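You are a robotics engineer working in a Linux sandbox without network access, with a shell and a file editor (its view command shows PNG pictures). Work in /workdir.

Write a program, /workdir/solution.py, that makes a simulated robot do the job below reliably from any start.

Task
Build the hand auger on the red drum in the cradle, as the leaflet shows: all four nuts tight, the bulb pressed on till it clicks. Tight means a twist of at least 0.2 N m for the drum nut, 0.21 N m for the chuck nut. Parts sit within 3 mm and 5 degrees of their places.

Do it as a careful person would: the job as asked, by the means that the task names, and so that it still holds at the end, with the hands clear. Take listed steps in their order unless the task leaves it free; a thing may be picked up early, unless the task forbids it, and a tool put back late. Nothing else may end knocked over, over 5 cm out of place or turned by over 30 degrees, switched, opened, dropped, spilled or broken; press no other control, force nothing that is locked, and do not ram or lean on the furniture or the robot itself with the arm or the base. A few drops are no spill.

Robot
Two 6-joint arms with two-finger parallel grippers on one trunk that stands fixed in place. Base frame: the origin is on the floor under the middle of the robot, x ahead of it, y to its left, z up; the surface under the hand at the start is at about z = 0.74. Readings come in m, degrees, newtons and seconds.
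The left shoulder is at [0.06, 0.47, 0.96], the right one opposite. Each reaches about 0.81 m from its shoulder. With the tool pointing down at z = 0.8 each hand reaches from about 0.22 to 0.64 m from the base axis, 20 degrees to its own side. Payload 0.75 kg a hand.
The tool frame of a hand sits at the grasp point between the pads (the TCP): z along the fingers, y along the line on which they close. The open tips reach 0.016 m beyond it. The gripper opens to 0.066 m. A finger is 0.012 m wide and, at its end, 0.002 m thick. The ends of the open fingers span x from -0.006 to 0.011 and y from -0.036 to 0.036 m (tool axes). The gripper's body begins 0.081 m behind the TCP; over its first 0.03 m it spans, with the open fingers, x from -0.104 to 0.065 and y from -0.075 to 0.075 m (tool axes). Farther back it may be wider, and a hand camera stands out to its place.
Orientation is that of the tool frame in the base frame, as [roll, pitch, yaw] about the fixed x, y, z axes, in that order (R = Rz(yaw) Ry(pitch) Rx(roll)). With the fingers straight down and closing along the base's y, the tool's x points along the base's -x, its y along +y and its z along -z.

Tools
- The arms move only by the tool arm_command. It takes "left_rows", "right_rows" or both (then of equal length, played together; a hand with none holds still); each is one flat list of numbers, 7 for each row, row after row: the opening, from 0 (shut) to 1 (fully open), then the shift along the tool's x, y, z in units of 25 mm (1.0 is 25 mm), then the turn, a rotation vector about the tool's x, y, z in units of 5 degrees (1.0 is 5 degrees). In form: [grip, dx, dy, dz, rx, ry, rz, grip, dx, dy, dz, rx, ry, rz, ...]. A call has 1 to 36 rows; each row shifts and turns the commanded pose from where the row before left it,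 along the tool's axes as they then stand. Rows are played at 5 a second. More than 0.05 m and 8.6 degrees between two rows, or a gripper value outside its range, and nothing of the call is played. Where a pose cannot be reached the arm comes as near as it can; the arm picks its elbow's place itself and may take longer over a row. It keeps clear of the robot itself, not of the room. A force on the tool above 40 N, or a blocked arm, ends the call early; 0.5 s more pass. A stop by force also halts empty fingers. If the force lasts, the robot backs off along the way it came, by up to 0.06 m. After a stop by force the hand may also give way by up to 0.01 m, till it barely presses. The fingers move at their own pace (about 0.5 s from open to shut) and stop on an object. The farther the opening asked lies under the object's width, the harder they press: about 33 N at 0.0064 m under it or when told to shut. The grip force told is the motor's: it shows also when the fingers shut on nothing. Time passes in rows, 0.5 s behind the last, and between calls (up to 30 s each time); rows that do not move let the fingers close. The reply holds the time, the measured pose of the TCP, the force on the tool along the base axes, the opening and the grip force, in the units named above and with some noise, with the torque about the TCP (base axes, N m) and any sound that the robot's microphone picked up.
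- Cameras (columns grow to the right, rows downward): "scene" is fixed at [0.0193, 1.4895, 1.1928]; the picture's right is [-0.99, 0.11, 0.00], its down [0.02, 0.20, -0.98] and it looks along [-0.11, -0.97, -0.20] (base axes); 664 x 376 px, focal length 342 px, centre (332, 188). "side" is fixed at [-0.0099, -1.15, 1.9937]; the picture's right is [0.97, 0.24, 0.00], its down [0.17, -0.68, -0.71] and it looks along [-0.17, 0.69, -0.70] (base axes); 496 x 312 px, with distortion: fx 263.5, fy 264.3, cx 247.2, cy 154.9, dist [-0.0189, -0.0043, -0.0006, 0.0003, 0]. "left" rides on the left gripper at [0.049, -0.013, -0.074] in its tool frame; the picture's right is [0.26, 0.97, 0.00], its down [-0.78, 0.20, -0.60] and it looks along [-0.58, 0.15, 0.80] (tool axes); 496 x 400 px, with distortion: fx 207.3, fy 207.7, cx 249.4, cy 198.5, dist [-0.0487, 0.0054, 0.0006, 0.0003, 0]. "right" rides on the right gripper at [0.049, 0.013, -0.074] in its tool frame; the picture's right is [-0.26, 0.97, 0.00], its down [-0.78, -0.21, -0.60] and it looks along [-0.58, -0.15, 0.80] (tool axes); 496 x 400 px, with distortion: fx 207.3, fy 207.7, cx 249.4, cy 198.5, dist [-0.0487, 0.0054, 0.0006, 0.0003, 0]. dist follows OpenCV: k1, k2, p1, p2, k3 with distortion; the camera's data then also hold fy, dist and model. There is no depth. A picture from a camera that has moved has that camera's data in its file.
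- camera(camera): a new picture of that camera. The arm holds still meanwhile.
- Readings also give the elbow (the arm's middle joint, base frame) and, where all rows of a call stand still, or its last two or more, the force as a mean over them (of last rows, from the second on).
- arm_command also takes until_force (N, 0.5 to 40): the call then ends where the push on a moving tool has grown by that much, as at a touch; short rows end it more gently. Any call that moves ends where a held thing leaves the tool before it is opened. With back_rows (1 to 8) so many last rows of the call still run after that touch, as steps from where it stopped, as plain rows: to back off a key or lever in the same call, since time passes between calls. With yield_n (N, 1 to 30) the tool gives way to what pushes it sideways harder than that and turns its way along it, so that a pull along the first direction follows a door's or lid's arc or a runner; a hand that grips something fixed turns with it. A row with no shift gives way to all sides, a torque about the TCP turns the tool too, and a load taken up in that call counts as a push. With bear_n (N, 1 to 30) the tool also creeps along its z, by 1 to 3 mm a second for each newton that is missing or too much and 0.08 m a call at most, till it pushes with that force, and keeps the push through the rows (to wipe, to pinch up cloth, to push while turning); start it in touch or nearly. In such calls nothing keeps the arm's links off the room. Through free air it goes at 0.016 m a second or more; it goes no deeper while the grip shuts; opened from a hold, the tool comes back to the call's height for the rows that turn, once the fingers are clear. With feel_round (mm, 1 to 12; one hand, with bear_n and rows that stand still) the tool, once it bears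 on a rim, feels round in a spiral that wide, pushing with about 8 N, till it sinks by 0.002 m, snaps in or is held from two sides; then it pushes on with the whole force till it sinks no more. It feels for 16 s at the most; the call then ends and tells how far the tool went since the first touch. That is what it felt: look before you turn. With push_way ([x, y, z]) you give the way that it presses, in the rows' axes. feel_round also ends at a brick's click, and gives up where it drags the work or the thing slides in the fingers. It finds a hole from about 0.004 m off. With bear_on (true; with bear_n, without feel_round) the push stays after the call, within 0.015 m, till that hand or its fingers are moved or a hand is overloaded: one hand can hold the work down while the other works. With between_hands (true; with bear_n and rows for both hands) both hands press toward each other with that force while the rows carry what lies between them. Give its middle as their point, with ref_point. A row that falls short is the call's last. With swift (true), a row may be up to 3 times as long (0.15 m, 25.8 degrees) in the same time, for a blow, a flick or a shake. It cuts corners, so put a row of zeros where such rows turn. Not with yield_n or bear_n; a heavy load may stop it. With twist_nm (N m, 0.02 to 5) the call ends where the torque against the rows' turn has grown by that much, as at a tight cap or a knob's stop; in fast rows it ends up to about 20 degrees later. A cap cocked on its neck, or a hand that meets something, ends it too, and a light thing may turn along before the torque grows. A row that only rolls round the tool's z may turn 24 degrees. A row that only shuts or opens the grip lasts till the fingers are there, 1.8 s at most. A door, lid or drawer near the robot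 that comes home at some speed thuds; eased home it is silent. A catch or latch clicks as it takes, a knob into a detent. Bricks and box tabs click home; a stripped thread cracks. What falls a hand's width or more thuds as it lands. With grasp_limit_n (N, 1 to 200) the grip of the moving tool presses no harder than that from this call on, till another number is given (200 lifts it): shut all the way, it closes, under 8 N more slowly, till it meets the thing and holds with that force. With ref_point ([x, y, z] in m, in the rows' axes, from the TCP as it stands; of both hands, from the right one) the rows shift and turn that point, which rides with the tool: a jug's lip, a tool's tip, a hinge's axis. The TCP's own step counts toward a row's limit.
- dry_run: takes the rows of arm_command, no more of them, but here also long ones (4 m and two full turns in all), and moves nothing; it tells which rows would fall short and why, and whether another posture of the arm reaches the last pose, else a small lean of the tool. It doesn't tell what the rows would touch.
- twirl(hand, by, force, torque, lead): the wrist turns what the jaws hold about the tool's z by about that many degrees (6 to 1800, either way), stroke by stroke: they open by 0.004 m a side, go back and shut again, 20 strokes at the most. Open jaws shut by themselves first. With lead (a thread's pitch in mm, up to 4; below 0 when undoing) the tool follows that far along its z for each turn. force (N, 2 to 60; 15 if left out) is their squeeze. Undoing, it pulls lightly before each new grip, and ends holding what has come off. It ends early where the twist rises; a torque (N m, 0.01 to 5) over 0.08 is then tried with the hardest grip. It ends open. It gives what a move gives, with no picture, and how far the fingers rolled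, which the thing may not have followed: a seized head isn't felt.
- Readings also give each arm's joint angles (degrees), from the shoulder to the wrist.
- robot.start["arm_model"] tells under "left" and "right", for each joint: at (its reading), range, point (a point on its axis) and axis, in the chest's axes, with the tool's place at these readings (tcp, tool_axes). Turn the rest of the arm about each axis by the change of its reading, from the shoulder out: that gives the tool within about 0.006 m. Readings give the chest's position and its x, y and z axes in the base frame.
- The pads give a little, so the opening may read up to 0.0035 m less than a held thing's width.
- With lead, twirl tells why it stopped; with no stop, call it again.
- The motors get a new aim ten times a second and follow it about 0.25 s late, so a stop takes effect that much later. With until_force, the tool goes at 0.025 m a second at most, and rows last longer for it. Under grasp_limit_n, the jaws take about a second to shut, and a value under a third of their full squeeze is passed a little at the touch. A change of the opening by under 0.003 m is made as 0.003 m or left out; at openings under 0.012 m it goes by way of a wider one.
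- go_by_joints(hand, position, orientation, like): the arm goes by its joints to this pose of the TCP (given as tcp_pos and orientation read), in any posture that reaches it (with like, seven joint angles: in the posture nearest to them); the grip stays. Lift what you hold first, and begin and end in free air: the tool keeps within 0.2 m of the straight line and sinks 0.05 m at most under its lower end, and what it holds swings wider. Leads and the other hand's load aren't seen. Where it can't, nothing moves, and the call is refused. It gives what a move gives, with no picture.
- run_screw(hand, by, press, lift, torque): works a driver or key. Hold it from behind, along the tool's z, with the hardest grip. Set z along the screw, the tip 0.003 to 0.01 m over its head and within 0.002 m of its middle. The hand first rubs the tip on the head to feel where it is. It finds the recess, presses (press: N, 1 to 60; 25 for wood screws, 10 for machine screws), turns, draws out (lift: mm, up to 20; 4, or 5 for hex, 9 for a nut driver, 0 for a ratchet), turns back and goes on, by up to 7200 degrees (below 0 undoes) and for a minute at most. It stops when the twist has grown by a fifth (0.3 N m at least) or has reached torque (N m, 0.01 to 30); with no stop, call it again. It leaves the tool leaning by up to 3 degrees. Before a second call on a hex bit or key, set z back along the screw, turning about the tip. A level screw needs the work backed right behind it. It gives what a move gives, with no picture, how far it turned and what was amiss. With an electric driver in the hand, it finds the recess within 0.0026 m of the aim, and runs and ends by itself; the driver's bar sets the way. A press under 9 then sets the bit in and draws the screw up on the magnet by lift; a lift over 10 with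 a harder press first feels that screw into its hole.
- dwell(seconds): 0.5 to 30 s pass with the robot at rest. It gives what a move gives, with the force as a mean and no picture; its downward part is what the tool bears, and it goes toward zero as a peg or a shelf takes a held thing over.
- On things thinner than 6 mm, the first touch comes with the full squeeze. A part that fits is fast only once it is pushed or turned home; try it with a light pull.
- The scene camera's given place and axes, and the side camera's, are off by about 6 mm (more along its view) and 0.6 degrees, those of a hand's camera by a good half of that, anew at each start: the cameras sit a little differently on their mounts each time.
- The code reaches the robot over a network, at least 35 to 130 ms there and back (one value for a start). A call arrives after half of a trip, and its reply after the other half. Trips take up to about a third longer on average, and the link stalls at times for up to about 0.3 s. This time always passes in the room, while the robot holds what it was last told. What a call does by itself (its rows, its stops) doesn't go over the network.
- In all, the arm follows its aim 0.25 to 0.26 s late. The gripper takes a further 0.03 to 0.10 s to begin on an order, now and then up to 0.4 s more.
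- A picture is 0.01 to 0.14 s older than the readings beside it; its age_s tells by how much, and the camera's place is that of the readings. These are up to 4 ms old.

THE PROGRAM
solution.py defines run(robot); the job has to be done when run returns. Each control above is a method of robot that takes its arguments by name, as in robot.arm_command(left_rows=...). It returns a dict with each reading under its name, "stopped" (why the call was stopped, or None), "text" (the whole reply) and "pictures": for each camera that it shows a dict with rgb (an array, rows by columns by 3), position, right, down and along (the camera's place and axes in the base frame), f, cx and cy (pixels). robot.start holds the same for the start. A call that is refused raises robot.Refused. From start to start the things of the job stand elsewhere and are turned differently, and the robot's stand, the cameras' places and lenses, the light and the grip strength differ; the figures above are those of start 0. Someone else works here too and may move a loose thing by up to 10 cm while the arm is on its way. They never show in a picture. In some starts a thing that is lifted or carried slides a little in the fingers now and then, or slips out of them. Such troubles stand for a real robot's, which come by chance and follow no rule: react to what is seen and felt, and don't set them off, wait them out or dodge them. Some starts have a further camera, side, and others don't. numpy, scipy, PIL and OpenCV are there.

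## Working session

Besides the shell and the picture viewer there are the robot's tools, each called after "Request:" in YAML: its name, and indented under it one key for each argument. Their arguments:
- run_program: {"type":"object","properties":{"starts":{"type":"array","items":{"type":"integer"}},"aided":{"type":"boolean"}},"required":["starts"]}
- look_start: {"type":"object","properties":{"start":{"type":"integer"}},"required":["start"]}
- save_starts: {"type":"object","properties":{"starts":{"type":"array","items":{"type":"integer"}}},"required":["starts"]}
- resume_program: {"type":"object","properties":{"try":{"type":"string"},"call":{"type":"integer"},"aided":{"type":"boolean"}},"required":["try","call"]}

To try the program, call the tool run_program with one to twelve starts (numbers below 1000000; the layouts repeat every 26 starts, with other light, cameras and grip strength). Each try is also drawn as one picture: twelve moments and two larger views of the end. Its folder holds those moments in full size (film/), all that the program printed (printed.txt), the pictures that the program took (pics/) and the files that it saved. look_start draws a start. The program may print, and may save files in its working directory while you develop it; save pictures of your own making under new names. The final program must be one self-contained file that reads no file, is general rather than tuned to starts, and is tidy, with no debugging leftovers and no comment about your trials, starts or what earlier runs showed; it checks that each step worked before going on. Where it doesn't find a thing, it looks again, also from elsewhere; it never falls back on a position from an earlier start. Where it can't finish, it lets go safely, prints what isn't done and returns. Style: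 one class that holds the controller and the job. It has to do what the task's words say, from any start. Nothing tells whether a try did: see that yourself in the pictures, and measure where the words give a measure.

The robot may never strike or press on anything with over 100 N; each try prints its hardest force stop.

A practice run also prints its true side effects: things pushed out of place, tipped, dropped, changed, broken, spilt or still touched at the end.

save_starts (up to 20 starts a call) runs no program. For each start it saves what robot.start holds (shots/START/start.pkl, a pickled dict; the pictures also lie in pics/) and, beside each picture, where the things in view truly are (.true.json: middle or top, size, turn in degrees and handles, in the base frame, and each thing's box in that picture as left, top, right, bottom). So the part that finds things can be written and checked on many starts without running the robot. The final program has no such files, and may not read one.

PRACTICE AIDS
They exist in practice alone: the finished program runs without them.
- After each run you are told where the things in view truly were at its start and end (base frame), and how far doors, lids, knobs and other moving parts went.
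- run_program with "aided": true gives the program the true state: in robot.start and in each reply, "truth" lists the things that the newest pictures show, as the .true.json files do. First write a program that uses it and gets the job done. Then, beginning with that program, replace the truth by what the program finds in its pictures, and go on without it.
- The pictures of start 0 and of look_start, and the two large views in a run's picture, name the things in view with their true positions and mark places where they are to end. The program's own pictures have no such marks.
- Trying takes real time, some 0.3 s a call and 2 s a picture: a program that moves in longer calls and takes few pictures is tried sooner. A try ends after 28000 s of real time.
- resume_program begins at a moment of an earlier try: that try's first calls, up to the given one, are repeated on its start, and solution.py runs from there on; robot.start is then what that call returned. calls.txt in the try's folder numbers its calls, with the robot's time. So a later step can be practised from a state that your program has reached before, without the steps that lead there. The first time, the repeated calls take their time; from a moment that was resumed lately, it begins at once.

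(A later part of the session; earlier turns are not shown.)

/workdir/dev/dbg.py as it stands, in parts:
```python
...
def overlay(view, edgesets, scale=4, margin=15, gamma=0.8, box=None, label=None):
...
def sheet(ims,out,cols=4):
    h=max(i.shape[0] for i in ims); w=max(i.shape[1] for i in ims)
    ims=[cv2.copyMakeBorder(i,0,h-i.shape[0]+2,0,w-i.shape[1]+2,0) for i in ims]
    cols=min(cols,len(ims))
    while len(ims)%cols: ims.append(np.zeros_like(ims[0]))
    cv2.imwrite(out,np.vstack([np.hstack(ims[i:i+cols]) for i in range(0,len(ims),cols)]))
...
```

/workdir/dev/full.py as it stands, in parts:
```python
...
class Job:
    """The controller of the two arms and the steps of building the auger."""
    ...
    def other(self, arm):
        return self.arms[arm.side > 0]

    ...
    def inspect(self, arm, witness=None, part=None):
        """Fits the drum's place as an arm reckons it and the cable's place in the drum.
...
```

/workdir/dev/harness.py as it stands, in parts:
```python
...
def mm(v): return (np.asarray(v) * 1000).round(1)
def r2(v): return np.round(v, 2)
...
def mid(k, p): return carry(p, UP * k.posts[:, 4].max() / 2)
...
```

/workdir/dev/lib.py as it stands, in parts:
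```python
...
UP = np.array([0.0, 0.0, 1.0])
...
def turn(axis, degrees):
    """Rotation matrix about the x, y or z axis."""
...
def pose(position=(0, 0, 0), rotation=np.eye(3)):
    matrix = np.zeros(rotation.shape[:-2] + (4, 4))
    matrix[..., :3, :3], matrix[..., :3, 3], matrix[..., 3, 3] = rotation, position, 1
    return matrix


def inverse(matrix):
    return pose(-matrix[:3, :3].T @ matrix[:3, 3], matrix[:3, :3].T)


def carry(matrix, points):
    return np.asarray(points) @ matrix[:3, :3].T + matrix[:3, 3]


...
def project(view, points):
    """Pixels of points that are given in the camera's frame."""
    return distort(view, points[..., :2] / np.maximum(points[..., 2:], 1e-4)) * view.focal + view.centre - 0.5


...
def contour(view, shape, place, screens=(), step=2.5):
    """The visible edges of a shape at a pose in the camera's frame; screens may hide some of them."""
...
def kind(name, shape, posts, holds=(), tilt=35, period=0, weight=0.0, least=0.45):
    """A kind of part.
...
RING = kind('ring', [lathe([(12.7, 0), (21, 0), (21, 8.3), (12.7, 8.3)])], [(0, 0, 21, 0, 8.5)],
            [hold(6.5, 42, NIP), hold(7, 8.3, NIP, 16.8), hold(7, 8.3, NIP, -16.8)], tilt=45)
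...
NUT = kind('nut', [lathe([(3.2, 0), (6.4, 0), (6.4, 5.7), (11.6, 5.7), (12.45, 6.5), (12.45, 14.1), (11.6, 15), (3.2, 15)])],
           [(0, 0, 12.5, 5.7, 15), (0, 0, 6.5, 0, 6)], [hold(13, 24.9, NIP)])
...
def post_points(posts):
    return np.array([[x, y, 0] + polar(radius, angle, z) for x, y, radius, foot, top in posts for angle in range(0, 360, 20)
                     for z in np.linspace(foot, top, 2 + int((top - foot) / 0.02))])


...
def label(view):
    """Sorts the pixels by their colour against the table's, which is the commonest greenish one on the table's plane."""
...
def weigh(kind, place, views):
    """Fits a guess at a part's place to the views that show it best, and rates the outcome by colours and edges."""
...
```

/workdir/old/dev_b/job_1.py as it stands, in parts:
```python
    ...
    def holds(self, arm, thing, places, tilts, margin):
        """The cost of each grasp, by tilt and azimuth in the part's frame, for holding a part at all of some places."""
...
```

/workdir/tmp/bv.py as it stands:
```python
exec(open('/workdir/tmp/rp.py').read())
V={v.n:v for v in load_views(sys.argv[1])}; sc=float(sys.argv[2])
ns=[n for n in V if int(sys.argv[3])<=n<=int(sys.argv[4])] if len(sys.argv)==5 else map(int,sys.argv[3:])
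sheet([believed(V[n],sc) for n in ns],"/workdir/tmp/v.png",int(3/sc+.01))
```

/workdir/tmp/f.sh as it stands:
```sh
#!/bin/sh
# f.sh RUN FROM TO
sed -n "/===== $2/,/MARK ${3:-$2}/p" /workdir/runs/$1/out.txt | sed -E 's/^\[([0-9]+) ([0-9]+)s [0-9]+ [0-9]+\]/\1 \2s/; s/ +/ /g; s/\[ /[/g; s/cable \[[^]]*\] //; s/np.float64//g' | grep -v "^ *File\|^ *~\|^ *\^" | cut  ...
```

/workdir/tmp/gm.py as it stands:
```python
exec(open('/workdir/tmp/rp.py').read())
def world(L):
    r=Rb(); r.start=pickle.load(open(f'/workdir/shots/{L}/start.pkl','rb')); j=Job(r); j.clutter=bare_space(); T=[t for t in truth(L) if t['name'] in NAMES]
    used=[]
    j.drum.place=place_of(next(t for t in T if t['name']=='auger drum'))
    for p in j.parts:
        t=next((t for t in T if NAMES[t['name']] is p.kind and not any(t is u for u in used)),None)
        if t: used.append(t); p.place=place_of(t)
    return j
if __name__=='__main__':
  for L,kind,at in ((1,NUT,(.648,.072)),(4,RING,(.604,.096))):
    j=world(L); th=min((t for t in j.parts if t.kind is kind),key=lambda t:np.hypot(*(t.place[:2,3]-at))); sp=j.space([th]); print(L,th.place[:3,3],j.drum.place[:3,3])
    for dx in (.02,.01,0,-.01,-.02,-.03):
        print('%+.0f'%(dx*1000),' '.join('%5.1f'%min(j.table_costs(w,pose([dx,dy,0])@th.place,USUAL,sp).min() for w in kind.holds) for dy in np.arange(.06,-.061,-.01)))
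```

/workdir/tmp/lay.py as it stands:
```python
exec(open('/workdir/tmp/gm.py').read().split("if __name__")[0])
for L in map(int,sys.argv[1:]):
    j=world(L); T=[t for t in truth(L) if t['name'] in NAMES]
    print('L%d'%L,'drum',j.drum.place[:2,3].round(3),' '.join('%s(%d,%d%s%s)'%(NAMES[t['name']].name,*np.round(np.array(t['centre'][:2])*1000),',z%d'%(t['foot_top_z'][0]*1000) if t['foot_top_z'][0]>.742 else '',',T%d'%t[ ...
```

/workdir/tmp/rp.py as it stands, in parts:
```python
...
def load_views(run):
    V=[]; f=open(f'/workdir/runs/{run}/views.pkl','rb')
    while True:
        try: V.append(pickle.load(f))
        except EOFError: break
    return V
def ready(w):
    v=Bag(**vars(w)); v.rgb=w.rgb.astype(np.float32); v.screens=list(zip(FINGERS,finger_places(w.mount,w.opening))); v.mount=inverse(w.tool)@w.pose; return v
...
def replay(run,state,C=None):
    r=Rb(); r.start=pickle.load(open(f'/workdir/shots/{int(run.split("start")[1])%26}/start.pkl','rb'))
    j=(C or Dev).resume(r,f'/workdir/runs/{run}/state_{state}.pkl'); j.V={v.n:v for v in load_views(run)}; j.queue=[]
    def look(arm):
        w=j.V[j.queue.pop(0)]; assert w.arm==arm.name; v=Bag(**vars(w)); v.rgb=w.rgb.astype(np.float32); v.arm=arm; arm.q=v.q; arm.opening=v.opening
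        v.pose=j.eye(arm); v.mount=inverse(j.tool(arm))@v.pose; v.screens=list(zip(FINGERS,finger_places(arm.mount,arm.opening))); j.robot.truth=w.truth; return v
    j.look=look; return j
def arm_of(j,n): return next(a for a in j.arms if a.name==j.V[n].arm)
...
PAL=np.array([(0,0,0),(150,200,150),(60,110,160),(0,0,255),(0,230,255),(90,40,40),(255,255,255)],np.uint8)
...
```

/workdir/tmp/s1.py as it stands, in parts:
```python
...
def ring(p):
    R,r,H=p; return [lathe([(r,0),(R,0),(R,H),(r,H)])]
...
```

```bash
cd /workdir; grep "=====" runs/052_start93/out.txt | tr '\n' ' ' | sed 's/=====//g'; echo; sh tmp/f.sh 052_start93 01 03 200 | grep "plan\|locate\|====="; sh tmp/f.sh 052_start93 08 08 200; echo; sh tmp/f.sh 052_start99 14 14 200
```

```text
[0 0s 0 0]  00prepare [145 324s 1175 248]  01gather [273 644s 1647 420]  02seat_coil coil [302 694s 1706 426]  03gather [302 694s 1710 430]  04seat_cover cover [362 816s 1895 444]  05start_nut nut [444 1079s 2347 451]  06start_nut nut [506 1335s 2692 460]  07start_nut nut [566 1556s 3061 468]  08fasten_nut nut [636 1650s 3221 471]  09fasten_nut nut [699 1725s 3340 474]  10fasten_nut nut [765 1809s 3483 477]  11slide_on ring [802 1874s 3584 482]  12slide_on grip [839 1960s 3682 496]  13swing_handle grip [851 1985s 3703 497]  14slide_on collet [888 2050s 3796 502]  15slide_on chuck [925 2113s 3892 506]  16screw_chuck chuck [1092 2419s 4679 508]  17press_bulb bulb 
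145 324s ===== 01gather
175 400s locate 12 coil 0.62 e[2. 1. -2.] | cover 0.93 e[2. -1. -0.] | nut 0.94 e[4. 0. -2.] | nut 0.89 e[3. 1. -2.] | nut 0.85 e[3. 0. -1.] | ring 0.84 e[2. -0. 1.] | grip 0.37 NONE | collet 0.61 e[3
201 458s locate 24 coil 0.63 e[2. 1. -2.] | cover 0.91 e[2. -0. -0.] | nut 0.93 e[4. 0. -1.] | nut 0.92 e[3. 1. -1.] | nut 0.87 e[2. -0. -1.] | ring 0.83 e[2. -0. 1.] | grip 0.47 up90 e[-62. -72. -6.]
227 519s locate 36 coil 0.62 e[2. 1. -1.] | cover 0.93 e[1. -0. 1.] | nut 0.94 e[3. 0. -0.] | nut 0.92 e[3. 1. -1.] | nut 0.85 e[3. -0. -1.] | ring 0.82 e[3. -0. -0.] | grip 0.79 e[12. -0. -8.] | coll
231 556s plan grip [723. -91. 742.] right cost 6.73 hold 2 tilt 40 az 63 ('via', array([460., -40., 740.]), array([0., 0., 1.]))
253 610s plan bulb [614. 62. 743.] left cost 4.47 hold 0 tilt 30 az -30 ('via', array([300., 40., 740.]), array([0., 0., 1.]))
273 644s ===== 02seat_coil coil
277 656s plan coil [576. 283. 740.] left cost 0.01 hold 0 tilt 25 az -15 direct
302 694s ===== 03gather
566 1556s ===== 08fasten_nut nut
566 1556s plan pinch 2.81 left 0 [14. -13.] lean -21
566 1556s plan pinch 2.82 left 0 [14. -10.] lean -21
576 1573s inspect [3.1 0.5 0.7] [0. -0. -0.1] [0.96 0. 0.83] seat 2.7 ([0.558, 0.101, 0.814], 16.0, 0)
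587 1584s wrench [0.15 0.21 0.26 0.32 0.35 0.4 ] idle [-0.08 -0.04] 0.0242
590 1589s inspect [2.9 -0.1 0.6] [0. -0. -1.] [0.97 0. 0.8 ] seat 2.8 ([0.558, 0.099, 0.814], -6.0, 0)
600 1600s wrench [0.17 0.27 0.27 0.38] idle [-0.08 -0.04] 0.0242
603 1603s inspect [2.8 -0.4 0.7] [0. -0. -1.6] [0.97 0. 0.83] seat 2.8 ([0.558, 0.097, 0.814], -8.0, 0)
 [610] stopped: stopped in row 1 (left hand): the force on the tool passed its limit at 40 N (the readings are from 
611 1612s wrench [0.04 0.1 0.12 0. ] idle [-0.08 -0.04] 0.0243
614 1616s inspect [3.1 -0.4 0.8] [-0. -0. -1.8] [0.97 0. 0.82] seat 2.7 ([0.558, 0.097, 0.814], -8.0, 0)
620 1628s wrench [0.] idle [-0.08 -0.04] 0.0243
623 1631s inspect [3.2 -0.5 0.7] [0. -0. -1.6] [0.96 0. 0.85] seat 2.8 ([0.558, 0.097, 0.814], -8.0, 0)
634 1647s wrench [0.07 0.24 0.23 0.3 0.4 ] idle [-0.08 -0.04] 0.0242
636 1650s MARK 08

688 1646s ===== 14slide_on collet
693 1660s find collet moved [-1. -0. 2.] 0.83 e[-2. -3. 3.]
693 1660s plan collet [491. -242. 743.] right cost 1.17 hold 0 tilt 45 az 145 direct
695 1666s confirm True [-1.8 1.9 -1.7] [0.99] e[-4. -1. 1.]
697 1668s confirm True [0.6 -0.4 0.6] [0.99 0.91] e[-4. -1. 2.]
701 1672s grasp 0.3 0.7 open 0.0142 33.2 lean [0.6 0.1] e[-3. -1. 2.]
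704 1682s grasp 0.9 0.85 open 0.0142 33.4 lean [-0.1 0.2] e[1. 0. 0.]
704 1682s bring az 50 q [48. 42. 45. 1. 47. -2.] turned -95
707 1687s grasp 0.6 0.86 open 0.0142 33.3 lean [0.1 0.3] e[1. 0. -0.]
709 1687s inspect [0.5 0. 1.3] [-0.1 -0.2 -1.6] part [-0. 0. -0.] [-0. 0.1 0. ] wit [1.9 -0.4 -0.9] [0.81 0.62 0.87 0.84 0.8 0.41]
715 1696s lower [-0.2 0.1 0.1] -> [-2.2 -0.8 -5.8] foot z 175.1 F [7.3, 8.0, 5.8]
717 1697s grasp 0.3 0.88 open 0.0142 33.6 lean [-0.2 0.3] e[2. 0. 0.]
719 1697s inspect [0.3 0.2 1.4] [-0.1 -0.2 -1.6] part [0. -0. -0.] [-0. 0. 0.] wit [1.3 0.1 -1. ] [0.81 0.53 0.84 0.84 0.76 0.49]
725 1707s lower [0.3 0.1 1. ] -> [-1.3 -1.4 -5.4] foot z 174.8 F [-0.4, -0.9, 1.9]
727 1708s grasp 0.5 0.86 open 0.0142 33.0 lean [0.1 0.8] e[1. 0. -2.]
729 1708s inspect [-0.4 -0.5 -1. ] [-0.2 -0.1 -1.6] part [0.1 -0. -0.1] [-0. 0. 0.] wit [0.9 0.2 -3.6] [0.83 0.68 0.85 0.86 0.84 0.43]
735 1717s lower [0.1 -0.1 -1. ] -> [-0.5 -0.3 -9.1] foot z 176.0 F [5.2, 5.7, 5.6]
737 1718s grasp 0.1 0.87 open 0.0142 33.6 lean [-0.2 0.2] e[2. 1. -1.]
739 1718s inspect [0.7 0.5 0.6] [-0.2 -0.1 -1.7] part [0.1 0. -0.2] [-0. 0. 0.] wit [2.4 0.9 -1.9] [0.8 0.55 0.9 0.85 0.78 0.46]
742 1724s lower [-0.2 -0.1 0.1] -> [-0.9 -1.2 -5.7] foot z 174.3 F [11.6, 13.9, 9.9]
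744 1725s grasp 0.2 0.84 open 0.0142 32.6 lean [0.3 0.5] e[1. 1. -0.]
746 1725s inspect [0.2 0.3 1. ] [-0.1 -0.1 -1.5] part [0. -0. -0.1] [-0. -0. 0.] wit [1.8 0.4 -1.4] [0.81 0.54 0.85 0.85 0.78 0.41]
751 1733s lower [0.2 -0.2 1.1] -> [-2.3 -0.9 -5.6] foot z 174.6 F [14.1, 16.7, 10.1]
753 1734s grasp 0.2 0.85 open 0.0142 33.0 lean [0.2 0.4] e[1. 1. -1.]
755 1734s inspect [0.1 0.1 1.1] [-0.1 -0.2 -1.6] part [0. -0. -0.1] [-0. -0. 0.] wit [1.4 0.2 -1.4] [0.85 0.65 0.86 0.83 0.83 0.37]
760 1742s lower [0.2 0.2 -0.6] -> [-0.9 -1.2 -6.7] foot z 175.8 F [10.0, 12.2, 9.2]
762 1744s grasp 0.2 0.89 open 0.0142 33.0 lean [-0.4 -0. ] e[2. 0. -1.]
764 1744s inspect [0.4 0.3 1. ] [-0.1 -0.2 -1.6] part [0.1 0. -0.2] [-0. -0. 0.] wit [1.9 0.5 -1.3] [0.83 0.56 0.88 0.85 0.75 0.42]
770 1753s lower [-0.1 -0.4 -0.3] -> [-2.2 -0.6 -5.2] foot z 174.2 F [10.0, 12.2, 8.1]
770 1753s TROUBLE the collet does not go on ['slide_on', 'dock']
770 1753s recover [None, 'collet']
777 1770s grasp 0.7 0.74 open 0.0142 33.1 lean [0.9 0.3] e[-4. -0. 2.]
777 1770s bring az -215 q [15. 62. 50. 33. 98. -134.] turned 0
781 1778s lower [-0.1 -0.4 -0.3] -> [-3.1 -1. -6.4] foot z -62.2 F [-5.6, -3.5, 12.0]
789 1797s find collet moved [5. -1. 2.] 0.77 e[-2. -2. 3.]
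789 1797s plan collet [495. -241. 743.] right cost 1.2 hold 0 tilt 45 az 145 direct
791 1803s confirm True [-1.5 1.7 -2.2] [0.99] e[-4. -0. 1.]
793 1805s confirm True [0.9 -0.5 0.8] [0.99 0.91] e[-3. -1. 2.]
797 1810s grasp 0.4 0.74 open 0.0142 33.0 lean [0.6 -0.2] e[-3. -1. 2.]
800 1820s grasp 0.7 0.89 open 0.0142 32.8 lean [0.1 0.7] e[1. 0. 0.]
800 1820s bring az 50 q [48. 43. 43. 1. 48. -3.] turned -95
803 1825s grasp 0.8 0.92 open 0.0142 33.1 lean [0.3 -0. ] e[1. 1. -0.]
805 1825s inspect [0.4 0.4 1.1] [-0.2 -0.2 -1.6] part [-0. -0. 0.] [0. 0.1 -0. ] wit [2.1 0.8 -1. ] [0.82 0.65 0.94 0.86 0.89 0.47]
811 1835s lower [0.2 0.1 -1.4] -> [-1.4 -1.2 -5.2] foot z 174.3 F [10.0, 12.1, 6.2]
813 1836s grasp 0.2 0.91 open 0.0142 33.4 lean [-0.1 0.2] e[2. 1. -1.]
815 1836s inspect [0.6 0.5 0.6] [-0.2 -0.1 -1.6] part [0.2 0. -0.4] [-0. -0. -0.] wit [2.2 0.9 -2.1] [0.83 0.52 0.92 0.85 0.75 0.61]
822 1845s lower [0.1 0. 0.9] -> [-0.1 -0.2 -1.7] foot z 170.3 F [-3.3, -4.7, -2.2]
827 1854s lower [0.1 0. 0.9] -> [-0.7 -0.8 -3.5] foot z 126.0 F [-4.9, -5.8, 5.4]
833 1866s inspect [-1.2 -0.6 2. ] [0.2 -0.2 -1.2] [0.85 0.63 0.97] seat 125.8 ([0.524, 0.049, 0.937], -79.0, 0)
833 1866s MARK 14
```

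```bash
cd /workdir; cat > tmp/dk.py <<'E'
import re,sys,glob
for f in sorted(sum((glob.glob(f'/workdir/runs/{r}_*/out.txt') for r in sys.argv[1:]),[])):
    out=open(f).read(); row=[]
    for m in re.finditer(r'===== (\d\d)(seat_coil|seat_cover|start_nut|slide_on|press_bulb) (\w+)(.*?)(MARK|Stopped|\Z)',out,re.S):
        L=re.findall(r'lower .*-> \[([^\]]*)\] foot z (\S+)',m.group(4)); z=[float(b) for a,b in L if float(b)>-40]
        row.append(m.group(3)[:4]+':'+(','.join('%.0f'%v for v in z) if m.group(3) in('collet','bulb','chuck') or len(z)>{'nut':1,'coil':1,'cover':4}.get(m.group(3),2) else 'ok'))
    print(f.split('/')[3][:3],f.split('start')[1][:3],' '.join(r for r in row if not r.endswith('ok')))
E
python3 tmp/dk.py 050 052; cat tmp/bv2.py; python3 tmp/bv.py 052_start90 1.0 310 330
```

```text
050 62/ 
050 63/ coll:175,176,174,126 chuc:140,117 bulb:
050 66/ coll:170,126 chuc:140,118 bulb:
050 69/ cove:76,76,37,21,11,1
050 70/ cove:94,93,18,22,12,-2
050 71/ nut:20,11 coll:
050 73/ cove:78,37,20,11,1 coll:174,167 chuc:140,117 bulb:
050 74/ nut:18,10 coll:169,126 chuc:140,117 bulb:
050 75/ cove:138,77,37,11,1 nut:17,10 coll:167,127 chuc:140,118 bulb:
050 76/ coll:169,126 chuc:139,117 bulb:
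052 100 coll:169,126 chuc:138,117 bulb:174
052 103 
052 86/ coil:-6,-19 cove:79,38,21,20,22,20,10,2 coll:170,126 chuc:136,117 bulb:175,172
052 88/ coll:169,127 chuc:138,117 bulb:172
052 90/ coil:-9,-20 nut:18,11
052 91/ coil:-4,-20 nut:17,16,17,18,9 coll:169,126 chuc:139,117 bulb:172
052 93/ nut:18,18,11 coll:170,127 chuc:138,118 bulb:175,174,174
052 95/ grip:131,119,64 coll:179,170,126 chuc:140,117 bulb:179,171
052 96/ coll:169,126 chuc:148,146,136,116 bulb:175,172
052 97/ cove:74,37,21,8,1 coll:171,126 chuc:140,117 bulb:173
052 98/ coil:-6,-20 coll:170,126 chuc:140,117 bulb:176,169
052 99/ cove:76,38,20,9,1 coll:175,175,176,174,175,176,174,174,170,126 chuc:143,117 bulb:174
exec(open('/workdir/tmp/rp.py').read())
out=[]
for a in sys.argv[2:]:
    run,*ns=a.split(','); V={v.n:v for v in load_views(run)}; out+=[believed(V[int(n)],float(sys.argv[1])) for n in ns]
sheet(out,"/workdir/tmp/v.png",int(3/float(sys.argv[1])+.01))
```

View /workdir/tmp/v.png

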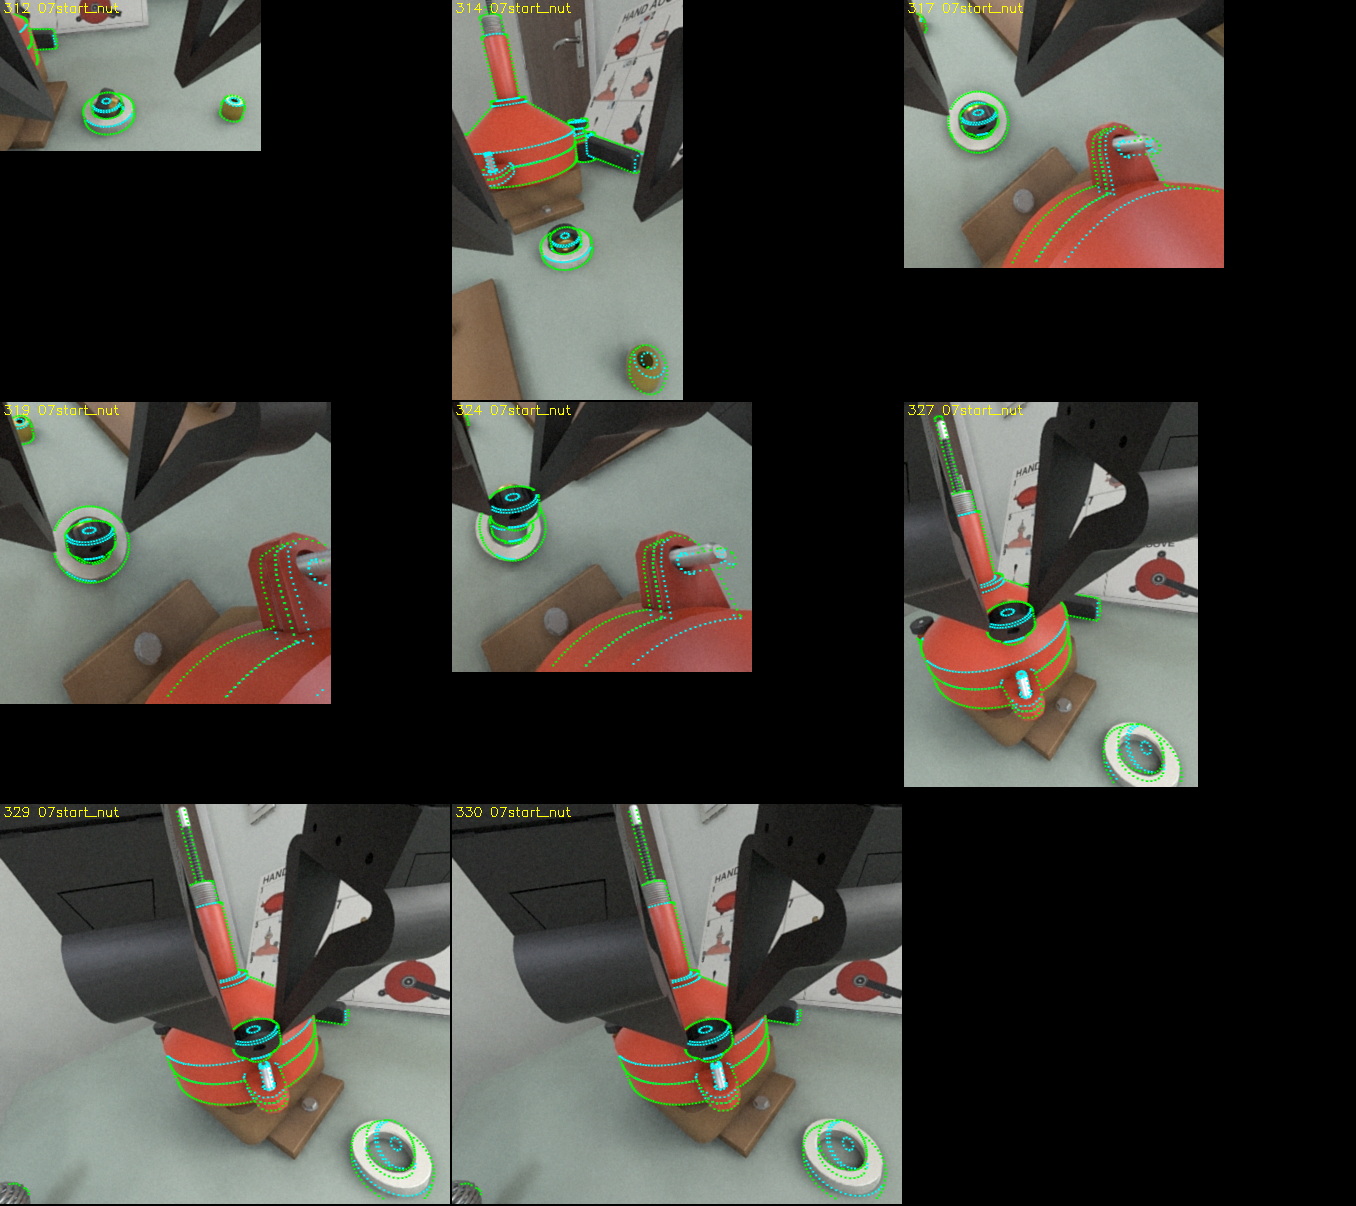

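```bash
cd /workdir; cat > tmp/c9.py <<'E'
exec(open('/workdir/tmp/rp.py').read())
A={v.n:ready(v) for v in load_views('052_start90')}
V=[A[n] for n in (312,314,317,319)]
ims=[]
for v in V: label(v)
p=[p for n,p in A[317].things if n=='nut' and p[2,3]<.78][0]; ring=dict(A[317].things)['ring']
for v in V:
    c=project(v,carry(inverse(v.pose),ring[:3,3]+UP*.01)).astype(int); r=45
    box=(max(c[0]-r,0),max(c[1]-r,0),c[0]+r,c[1]+r)
    ims.append(overlay(v,[],3.3,box=box,gamma=.6))
for v in V:
    c=project(v,carry(inverse(v.pose),ring[:3,3]+UP*.01)).astype(int); r=45
    ims.append(cv2.rotate(cv2.resize(PAL[v.labels][max(c[1]-r,0):c[1]+r,max(c[0]-r,0):c[0]+r],None,fx=3.3,fy=3.3,interpolation=0),cv2.ROTATE_180))
V=V[:2]
for v in V: v.screens=v.screens+[(RING.shape,inverse(v.pose)@ring)]
for tilt in (47,62,77,90,103,118):
    way=turn('y',tilt); c=pose(ring[:3,3]*[1,1,0]+UP*.740)@pose(-(way@UP*.0075)*[1,1,0]-UP*(post_points(NUT.posts)@way[2]).min(),way)
    f=weigh(NUT,c,V); print(tilt,f.place[:3,2].round(2),mm(mid(NUT,f.place)),r2(f.rating),r2(f.colour),r2(f.scores))
    ims+=[overlay(v,[contour(v,NUT.shape,inverse(v.pose)@f.place,v.screens)],297,gamma=.6) for v in V]
sheet(ims,'/workdir/tmp/v.png',4)
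E
python3 tmp/c9.py
```

```text
47 [-0.27 -0.68  0.68] [469.9 -19.9 753. ] 0.43 0.31 [0.56 0.72]
62 [-0.71 -0.53  0.47] [471.  -20.2 753.7] 0.4 0.3 [0.44 0.78]
77 [0.22 0.95 0.21] [469.4 -21.5 753.8] 0.45 0.29 [0.63 0.77]
90 [-0.29 -0.96  0.  ] [470.1 -18.4 754.8] 0.43 0.28 [0.53 0.82]
103 [ 0.32  0.93 -0.2 ] [468.  -24.9 755.3] 0.41 0.27 [0.46 0.82]
118 [ 0.68  0.56 -0.47] [467.7 -21.9 755.3] 0.37 0.29 [0.37 0.73]
```

View /workdir/tmp/v.png

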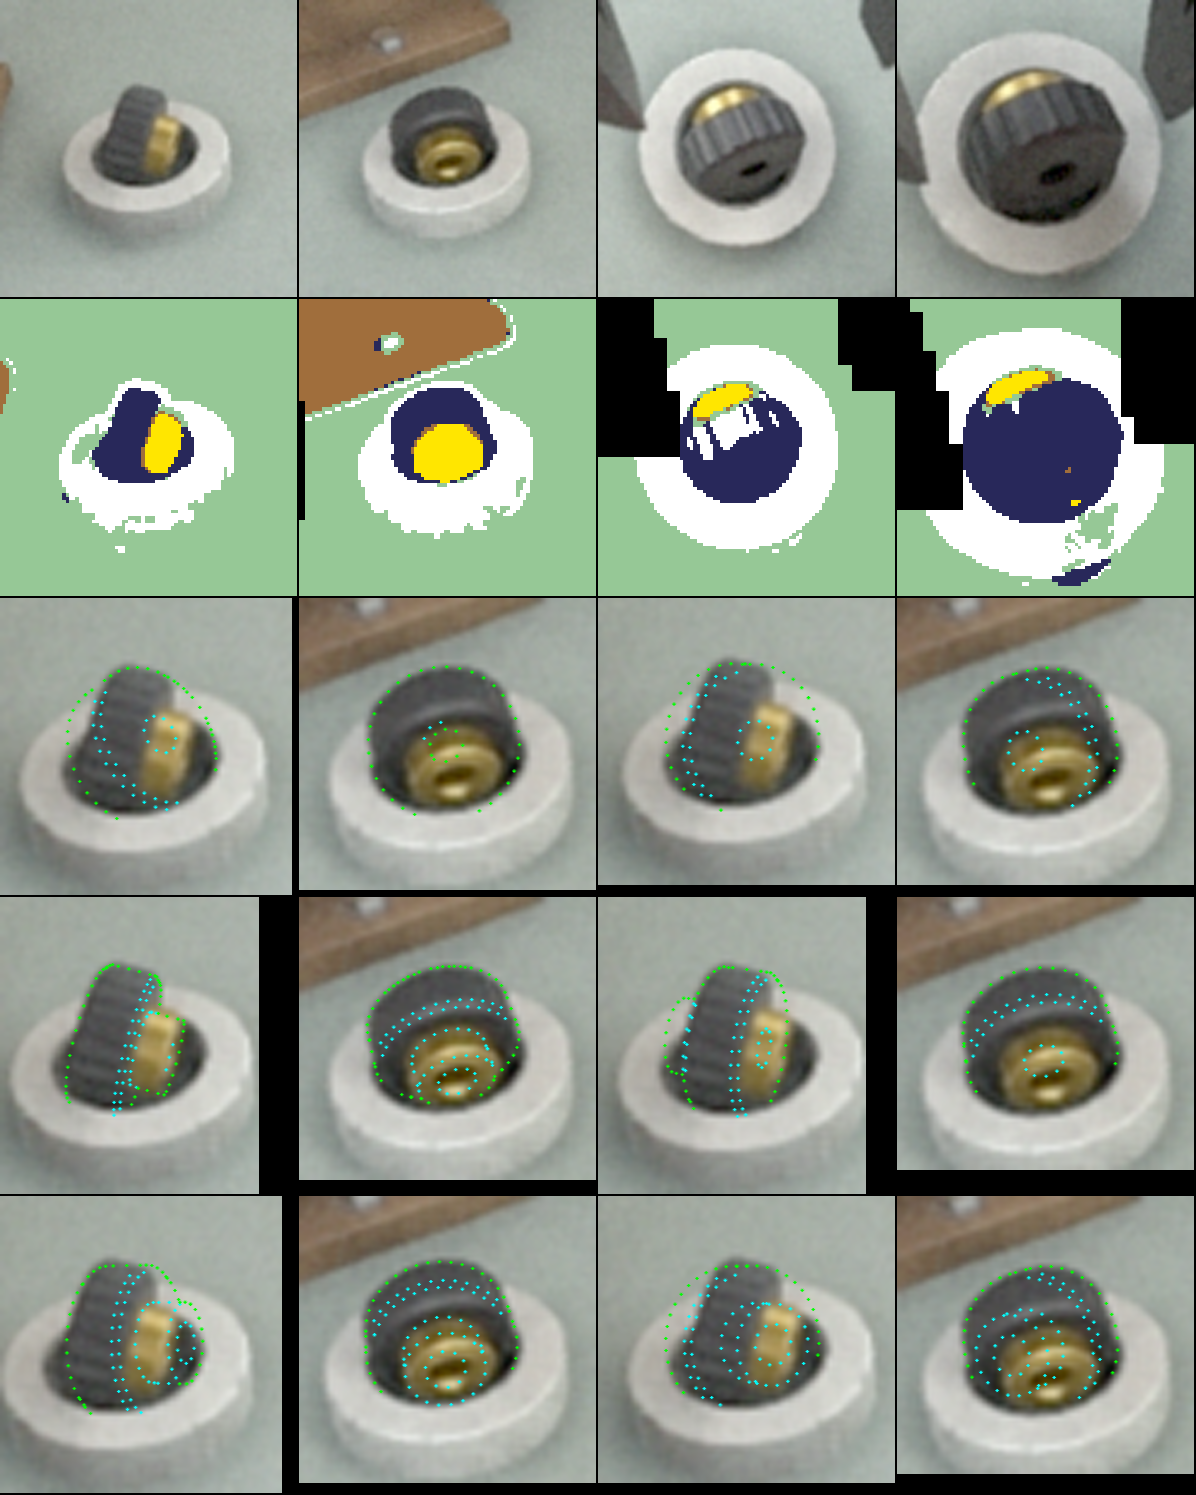

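```bash
cd /workdir; cat > tmp/c10.py <<'E'
exec(open('/workdir/tmp/rp.py').read())
run=sys.argv[1]; j=replay(run,sys.argv[2]); ims=[]
for n in map(int,sys.argv[3:]):
    w=j.V[n-1]; arm=arm_of(j,n-1); th=next(t for t in j.parts if t.kind.name==w.held[0]); arm.held=th; th.grasp=th.taken=w.held[1]; th.hold=th.kind.holds[0]
    j.queue=[n-1,n]; f=Job.inspect(j,arm,j.other(arm)); print(n,r2(f.scores),mm(f.x[:3]),mm(f.x[6:8]),mm(f.x[8:11]))
    for v in {id(i[0]):i[0] for i in f.items}.values():
        it=[i for i in f.items if i[0] is v]; c=project(v,it[2][2][:3,3]).astype(int); r=42
        box=(c[0]-r,c[1]-r,c[0]+r,c[1]+r)
        ims+=[overlay(v,[],4,box=box,gamma=.7),overlay(v,[contour(*i) for i in it],4,box=box,gamma=.7)]
sheet(ims,'/workdir/tmp/v.png',4)
E
python3 tmp/c10.py 052_start99 13 709 739 815
```

```text
709 [0.81 0.62 0.87 0.84 0.8  0.41] [0.5 0.  1.3] [0.4 0. ] [-0.  0. -0.]
739 [0.81 0.55 0.87 0.85 0.78 0.46] [0.7 0.5 0.6] [0.3 0. ] [ 0.1  0.  -0.2]
815 [0.84 0.52 0.92 0.84 0.75 0.6 ] [0.6 0.5 0.6] [ 0.1 -0. ] [ 0.2  0.  -0.4]
```

View /workdir/tmp/v.png

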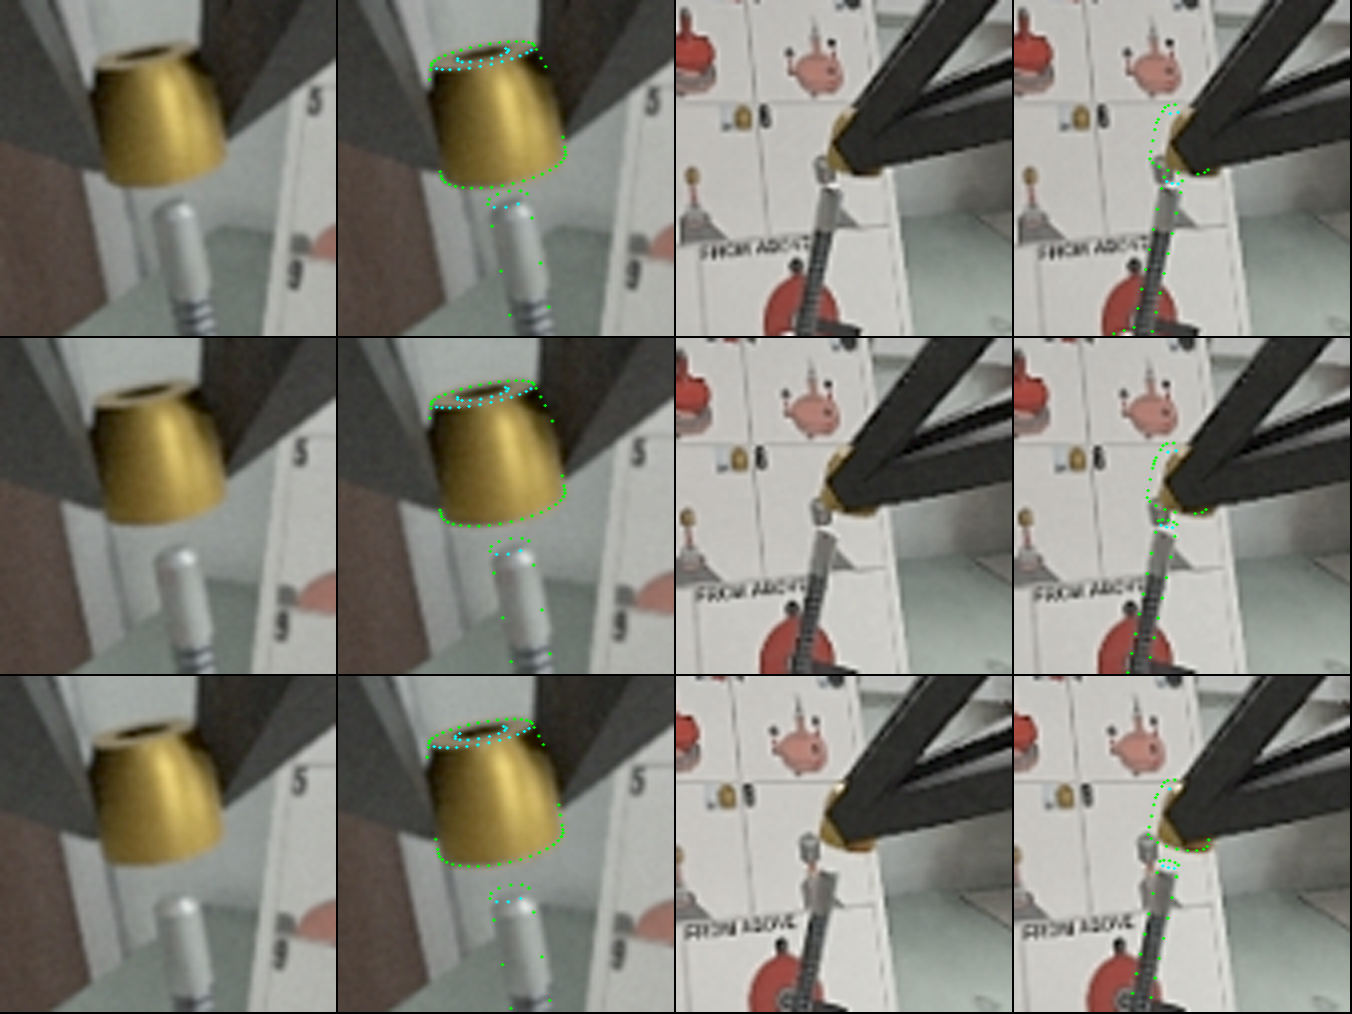

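```bash
cd /workdir; sh tmp/f.sh 052_start91 05 07 150 | grep -A14 -B1 "bring" | grep -v "plan\|MARK" | head -48; echo; sh tmp/f.sh 052_start86 04 04 190 | grep -A30 bring; echo; sh tmp/f.sh 052_start96 15 15 190 | grep -A30 bring
```

```text
207 463s grasp 0.3 0.76 open 0.0238 27.8 lean [-0.5 0.4] e[-4. 1. -1.]
207 463s bring az 70 q [40. 59. 40. 33. 43. -44.] turned 170
209 464s grasp 0.1 0.75 open 0.0238 28.0 lean [-0.4 -0. ] e[-4. 1. -1.]
210 464s inspect [2.9 1.2 -2.1] [0.2 -0.3 -0.1] part [-0. -0. 0.1] [0. 0. -0.] [0.72 0. 0.78]
213 469s lower [0.2 0.3 -1.1] -> [0.2 -0.7 -11.6] foot z 17.2 F [-7.3, -5.7, 6.9]
215 470s grasp 0.4 0.76 open 0.0238 27.3 lean [0.2 0.6] e[-4. 1. -1.]
216 470s inspect [2.2 0. -1.2] [-0.1 0.1 -0.2] part [-0. -0. 0.] [0. 0.1 -0. ] [0.7 0. 0.76]
220 476s lower [0.2 -0.3 0. ] -> [-0.3 -0.4 -10.5] foot z 16.4 F [-2.0, -1.6, 3.9]
222 477s grasp 0.1 0.76 open 0.0238 27.7 lean [-0.4 -0.5] e[-4. 1. -0.]
223 477s inspect [3.2 1. -2.3] [0.2 -0.3 -0.1] part [0. 0. -0.] [-0. 0.1 0. ] [0.74 0. 0.78]
231 488s lower [-0.7 0.1 -2.6] -> [0. -1.2 -11.7] foot z 17.2 F [0.8, 0.4, 6.1]
233 489s grasp 0.2 0.76 open 0.0238 27.3 lean [-0.2 0. ] e[-4. 1. -2.]
234 489s inspect [2.2 0.1 -1.3] [-0.1 0.1 0.1] part [-0. 0. 0.1] [0. 0. -0.] [0.68 0. 0.75]
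238 496s lower [-0. 0.1 0.8] -> [-1.1 -0.6 -11.6] foot z 17.5 F [-8.5, -7.2, 4.8]
240 497s grasp 0.2 0.75 open 0.0238 28.0 lean [0.6 0.7] e[-4. 0. -1.]
241 497s inspect [2.3 0.3 -1.2] [-0.1 0.1 0.1] part [0. 0. -0.] [-0. -0. 0.] [0.69 0. 0.76]
--
296 720s grasp 1.8 0.86 open 0.0235 28.3 lean [1. 0.8] e[-3. 0. 1.]
296 720s bring az 31 q [63. 56. 45. -27. 47. 49.] turned 25
298 722s grasp 0.5 0.83 open 0.0235 27.7 lean [0.7 0.4] e[-4. 1. 0.]
299 722s inspect [-0. 1.3 0.2] [-0.1 0.4 -1.8] part [0. 0. -0.1] [0. 0.2 -0. ] [0.77 0. 0.83]
307 732s lower [-0.9 0.4 0.7] -> [-0.5 -0.1 -2.9] foot z 10.5 F [-0.6, 3.3, 7.5]
313 746s inspect [-0.1 2.2 -0. ] [-0.1 0.1 -1.4] [0.89 0.81 0.85] seat 11.0 ([0.436, 0.123, 0.82], 70.0, 0)
316 759s inspect [-1.1 1.7 -0.1] [0.4 0.2 -1.8] [0.62 0. 0.8 ] seat 10.2 ([0.436, 0.123, 0.82], 70.0, 0)
362 953s ===== 07start_nut nut
366 964s find nut moved [-2. 1. 1.] 0.89 e[-4. 1. 1.]
369 976s confirm True [0.6 -0.3 -0.3] [0.89] e[-4. 1. 1.]
371 977s confirm True [-0.1 -0.5 -0.8] [0.89 0.82] e[-4. 0. -0.]
375 982s grasp 0.7 0.91 open 0.0238 28.0 lean [0.6 0.3] e[-3. -0. -0.]
378 992s grasp 0.3 0.85 open 0.0238 28.5 lean [-0.3 0.3] e[-2. 1. 1.]
378 992s bring az 45 q [50. 34. 80. -1. 40. 9.] turned 145
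380 993s grasp 0.2 0.86 open 0.0238 28.2 lean [-0.3 0.1] e[-3. 2. 0.]
381 993s inspect [-0.1 -0.1 -0.9] [-0.1 0.3 -1.6] part [0. -0. -0.] [0.1 0. -0. ] [0.81 1. 0.85]
386 1001s lower [-0.1 -0.1 -0.2] -> [-0.2 -0.7 -3. ] foot z 9.8 F [-1.9, -3.3, 10.9]
391 1006s inspect [-0.8 -1.1 -0.7] [0. 0.2 -1.7] [0.86 0.61 0.87] seat 11.3 ([0.432, -0.021, 0.82], -22.0, 0)
394 1018s inspect [-1.4 -1.3 -0.4] [0.2 0. -1.7] [0.75 0. 0.9 ] seat 10.9 ([0.432, -0.021, 0.82], -22.0, 0)

148 360s bring az -83 q [-30. 21. 64. -36. 70. 58.] turned -120
151 369s grasp 0.1 0.8 open 0.0239 32.9 lean [-0.1 -0.1] e[1. -0. 3.] yaw -120 150.0
153 369s inspect [-0.2 -0.7 3.5] [-0.1 -0.1 -0.1] part [0.1 -0. -0. ] [-0. -0.1 -0. ] wit [-0.4 -1.3 3.7] [0. 0. 0.79 0.76 0.85 0.91]
170 398s lower [1.3 0.1 -0.1] -> [0. -1.1 -0.2] foot z 78.8 F [1.7, -1.0, 3.5]
173 402s lower [1.3 0.1 -0.1] -> [0.9 0.4 0.2] foot z 38.3 F [-0.2, -1.7, 3.0]
175 403s grasp 0.3 0.78 open 0.0239 33.4 lean [-0.1 0.1] e[1. -1. 4.] yaw -120 150.0
177 403s inspect [1.4 0.3 0.3] [0.2 -0. 0.1] part [0.1 -0. -0. ] [0. -0. 0.] wit [0.9 -0.9 1.5] [0. 0.88 0.77 0.83 0.88 0.91]
183 414s lower [0.3 0.2 0.6] -> [-0.2 1.8 -9.9] foot z 20.7 F [-4.2, 3.6, 9.5]
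185 415s grasp 0.3 0.81 open 0.0239 32.6 lean [0.7 -0.8] e[2. -1. 6.] yaw -120 151.0
187 415s inspect [1.3 0.1 -0.6] [0.1 -0. 0.7] part [0. 0. -0.] [0. -0. 0.] wit [0.7 -0.6 0.5] [0. 0.84 0.82 0.84 0.88 0.91]
191 424s lower [-0. -0.3 -0.6] -> [0.3 1.4 -10.3] foot z 20.2 F [0.1, 1.1, 7.0]
193 425s grasp 0.1 0.79 open 0.0239 33.4 lean [-0.1 0.2] e[1. -0. 4.] yaw -119 151.0
195 425s inspect [1.1 -0.4 -1.2] [0.1 -0. 1. ] part [-0. 0. -0.1] [0. -0. 0.] wit [0.2 -1. 0.2] [0. 0.84 0.77 0.86 0.91 0.93]
202 437s lower [-0.1 -0.5 -0.9] -> [-1. 1.3 -12.4] foot z 21.7 F [1.6, 0.4, 10.0]
204 438s grasp 0.1 0.8 open 0.0239 32.6 lean [-0. -0.2] e[2. -1. 4.] yaw -119 151.0
206 438s inspect [1.3 0.1 -0.7] [0.2 0. 0.9] part [0. 0. -0.] [0. -0. 0.] wit [0.6 -0.8 0.4] [0. 0.86 0.8 0.87 0.93 0.91]
213 450s lower [0.5 -0.6 0.1] -> [0.5 0.8 -10.3] foot z 20.1 F [-2.5, 3.2, 8.1]
215 451s grasp 0.2 0.82 open 0.0239 33.1 lean [0.5 -0.5] e[2. -1. 6.] yaw -119 151.0
217 451s inspect [0.9 0.3 -0.7] [0.1 0. 1.3] part [0. -0. 0.] [-0.1 -0. -0.1] wit [0.2 -0.9 0.2] [0. 0.84 0.82 0.87 0.85 0.88]
221 460s lower [-0.2 0.1 0.4] -> [0.9 0.3 0. ] foot z 9.7 F [1.7, 0.1, 3.7]
223 463s lower [-0.2 0.1 0.4] -> [0.1 1.2 -6.9] foot z 2.1 F [-2.1, 4.0, 12.8]
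229 480s inspect [0.6 0.7 -0.9] [-0.1 0.1 1.5] [0.73 0.92 0.7 ] seat 1.5 ([0.47, 0.09, 0.866], 152.0, 0)
229 480s MARK 04

654 1608s bring az 55 q [57. 53. 29. -3. 42. 4.] turned -40
657 1614s grasp 0.2 0.74 open 0.0307 33.0 lean [0.4 0.7] e[-0. -1. -1.]
659 1614s inspect [-0.1 0.5 -0.1] [-0. 0.1 -1.3] part [0. -0. -0.] [-0. -0. 0.] wit [0.9 1.3 -1.8] [0.5 0. 0.72 0.78 1. 0.9 ]
666 1624s lower [0.2 -0.6 -1.3] -> [-1. -0.4 -10.3] foot z 148.3 F [5.1, 8.1, 3.9]
668 1626s grasp 0.1 0.7 open 0.0307 32.3 lean [0.1 -0.2] e[-0. -2. -0.]
670 1626s inspect [0.1 0.4 -0.9] [-0.1 0.1 -1.3] part [0. -0. 0.] [-0. 0.1 0. ] wit [1. 1.1 -2.6] [0.42 0.94 0.69 0.8 1. 0.94]
677 1638s lower [-0.3 0.6 0.1] -> [0.3 -1.2 -8.7] foot z 145.8 F [-0.4, 0.1, 2.6]
679 1639s grasp 0.3 0.69 open 0.0307 32.4 lean [-0.6 -0.2] e[0. -1. -1.]
681 1639s inspect [0.2 0.1 -0.7] [-0. 0.1 -1.2] part [0.1 -0. -0.1] [0. 0.1 -0.1] wit [1.8 0.8 -2.4] [0.46 1. 0.7 0.79 1. 0.9 ]
686 1650s lower [0.3 -0.2 1. ] -> [0.4 0.4 1.1] foot z 136.2 F [-1.9, -1.5, 2.9]
689 1655s lower [0.3 -0.2 1. ] -> [-0.9 -1.7 -10.4] foot z 116.1 F [7.2, 13.4, 12.3]
695 1667s inspect [-1.3 -0.7 1.8] [-0.1 0.3 -1.2] [0.81 0.72 0.93] seat 116.4 ([0.474, 0.149, 0.938], -32.0, 0)
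695 1667s MARK 15
```

```bash
cd /workdir; grep "locate\|find grip\|recover" runs/052_start93/out.txt | sed 's/coil.*| ring/ring/' | cut -c1-200 | head; python3 tmp/lay.py 15; cat > tmp/c11.py <<'E'
exec(open('/workdir/tmp/rp.py').read())
A=[ready(v) for v in load_views('052_start93') if v.tag[:2]=='01']
p=pose([.699,-.129,.75]); ims=[]
for v in A[:16]:
    q=carry(inverse(v.pose),p[:3,3]); c=project(v,q).astype(int)
    if q[2]>0 and (c>0).all() and (c<[496,400]).all():
        label(v); r=70; box=(max(c[0]-r,0),max(c[1]-r,0),c[0]+r,c[1]+r)
        ims+=[overlay(v,[],1.7,box=box,label=str(v.n)),cv2.rotate(cv2.resize(PAL[v.labels][box[1]:box[3],box[0]:box[2]],None,fx=1.7,fy=1.7,interpolation=0),cv2.ROTATE_180)]
sheet(ims,'/workdir/tmp/v.png',6)
E
python3 tmp/c11.py
```

```text
[62 99s 297 48] locate 12 ring 0.83 e[ 2. -1. -1.] | grip 0.50 up91 e[-63. -72.  -6.] | collet 0.65 e[ 1. -0.  2.] | chuck 0.57 e[ 3. -1. -1.] | bulb 0.77 e[ 3. -1. -0.]
[93 202s 686 110] locate 12 ring 0.83 e[ 3. -0. -1.] | grip 0.49 up91 e[-62. -71.  -5.] | collet 0.63 e[2. 0. 3.] | chuck 0.58 e[ 3.  0. -1.] | bulb 0.78 e[ 3.  0. -1.]
[119 263s 981 176] locate 24 ring 0.83 e[ 3. -0. -0.] | grip 0.48 up90 e[-65. -71.  -4.] | collet 0.72 e[1. 0. 2.] | chuck 0.69 e[ 3.  0. -1.] | bulb 0.81 e[ 3.  0. -1.]
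[145 324s 1175 248] locate 36 ring 0.82 e[ 3. -0. -0.] | grip 0.48 up90 e[-64. -71.  -4.] | collet 0.73 e[ 2. -0.  2.] | chuck 0.71 e[ 3.  0. -0.] | bulb 0.77 e[ 3.  0. -1.]
[175 400s 1288 287] locate 12 ring 0.84 e[ 2. -0.  1.] | grip 0.37 NONE | collet 0.61 e[3. 0. 2.] | chuck 0.61 e[ 3.  0. -0.] | bulb 0.74 e[ 4.  0. -1.]
[201 458s 1401 338] locate 24 ring 0.83 e[ 2. -0.  1.] | grip 0.47 up90 e[-62. -72.  -6.] | collet 0.69 e[ 1. -0.  2.] | chuck 0.69 e[ 3.  0. -1.] | bulb 0.77 e[ 4.  0. -2.]
[227 519s 1525 401] locate 36 ring 0.82 e[ 3. -0. -0.] | grip 0.79 e[12. -0. -8.] | collet 0.71 e[ 2. -0.  2.] | chuck 0.69 e[ 3.  0. -0.] | bulb 0.78 e[ 4.  0. -2.]
[231 556s 1556 409] find grip moved [ 43.  81. -16.] 0.67 e[-1. -2.  2.]
[807 1888s 3602 488] find grip moved [ -2. -59.   3.] 0.68 e[ 1. -0.  3.]
L15 drum [0.475 0.1  ] coil(575,281) cover(356,376) ring(534,-85) grip(699,-129)y-123 collet(562,-208) nut(374,76) nut(325,105) chuck(366,164) bulb(613,62) nut(528,-21)
```

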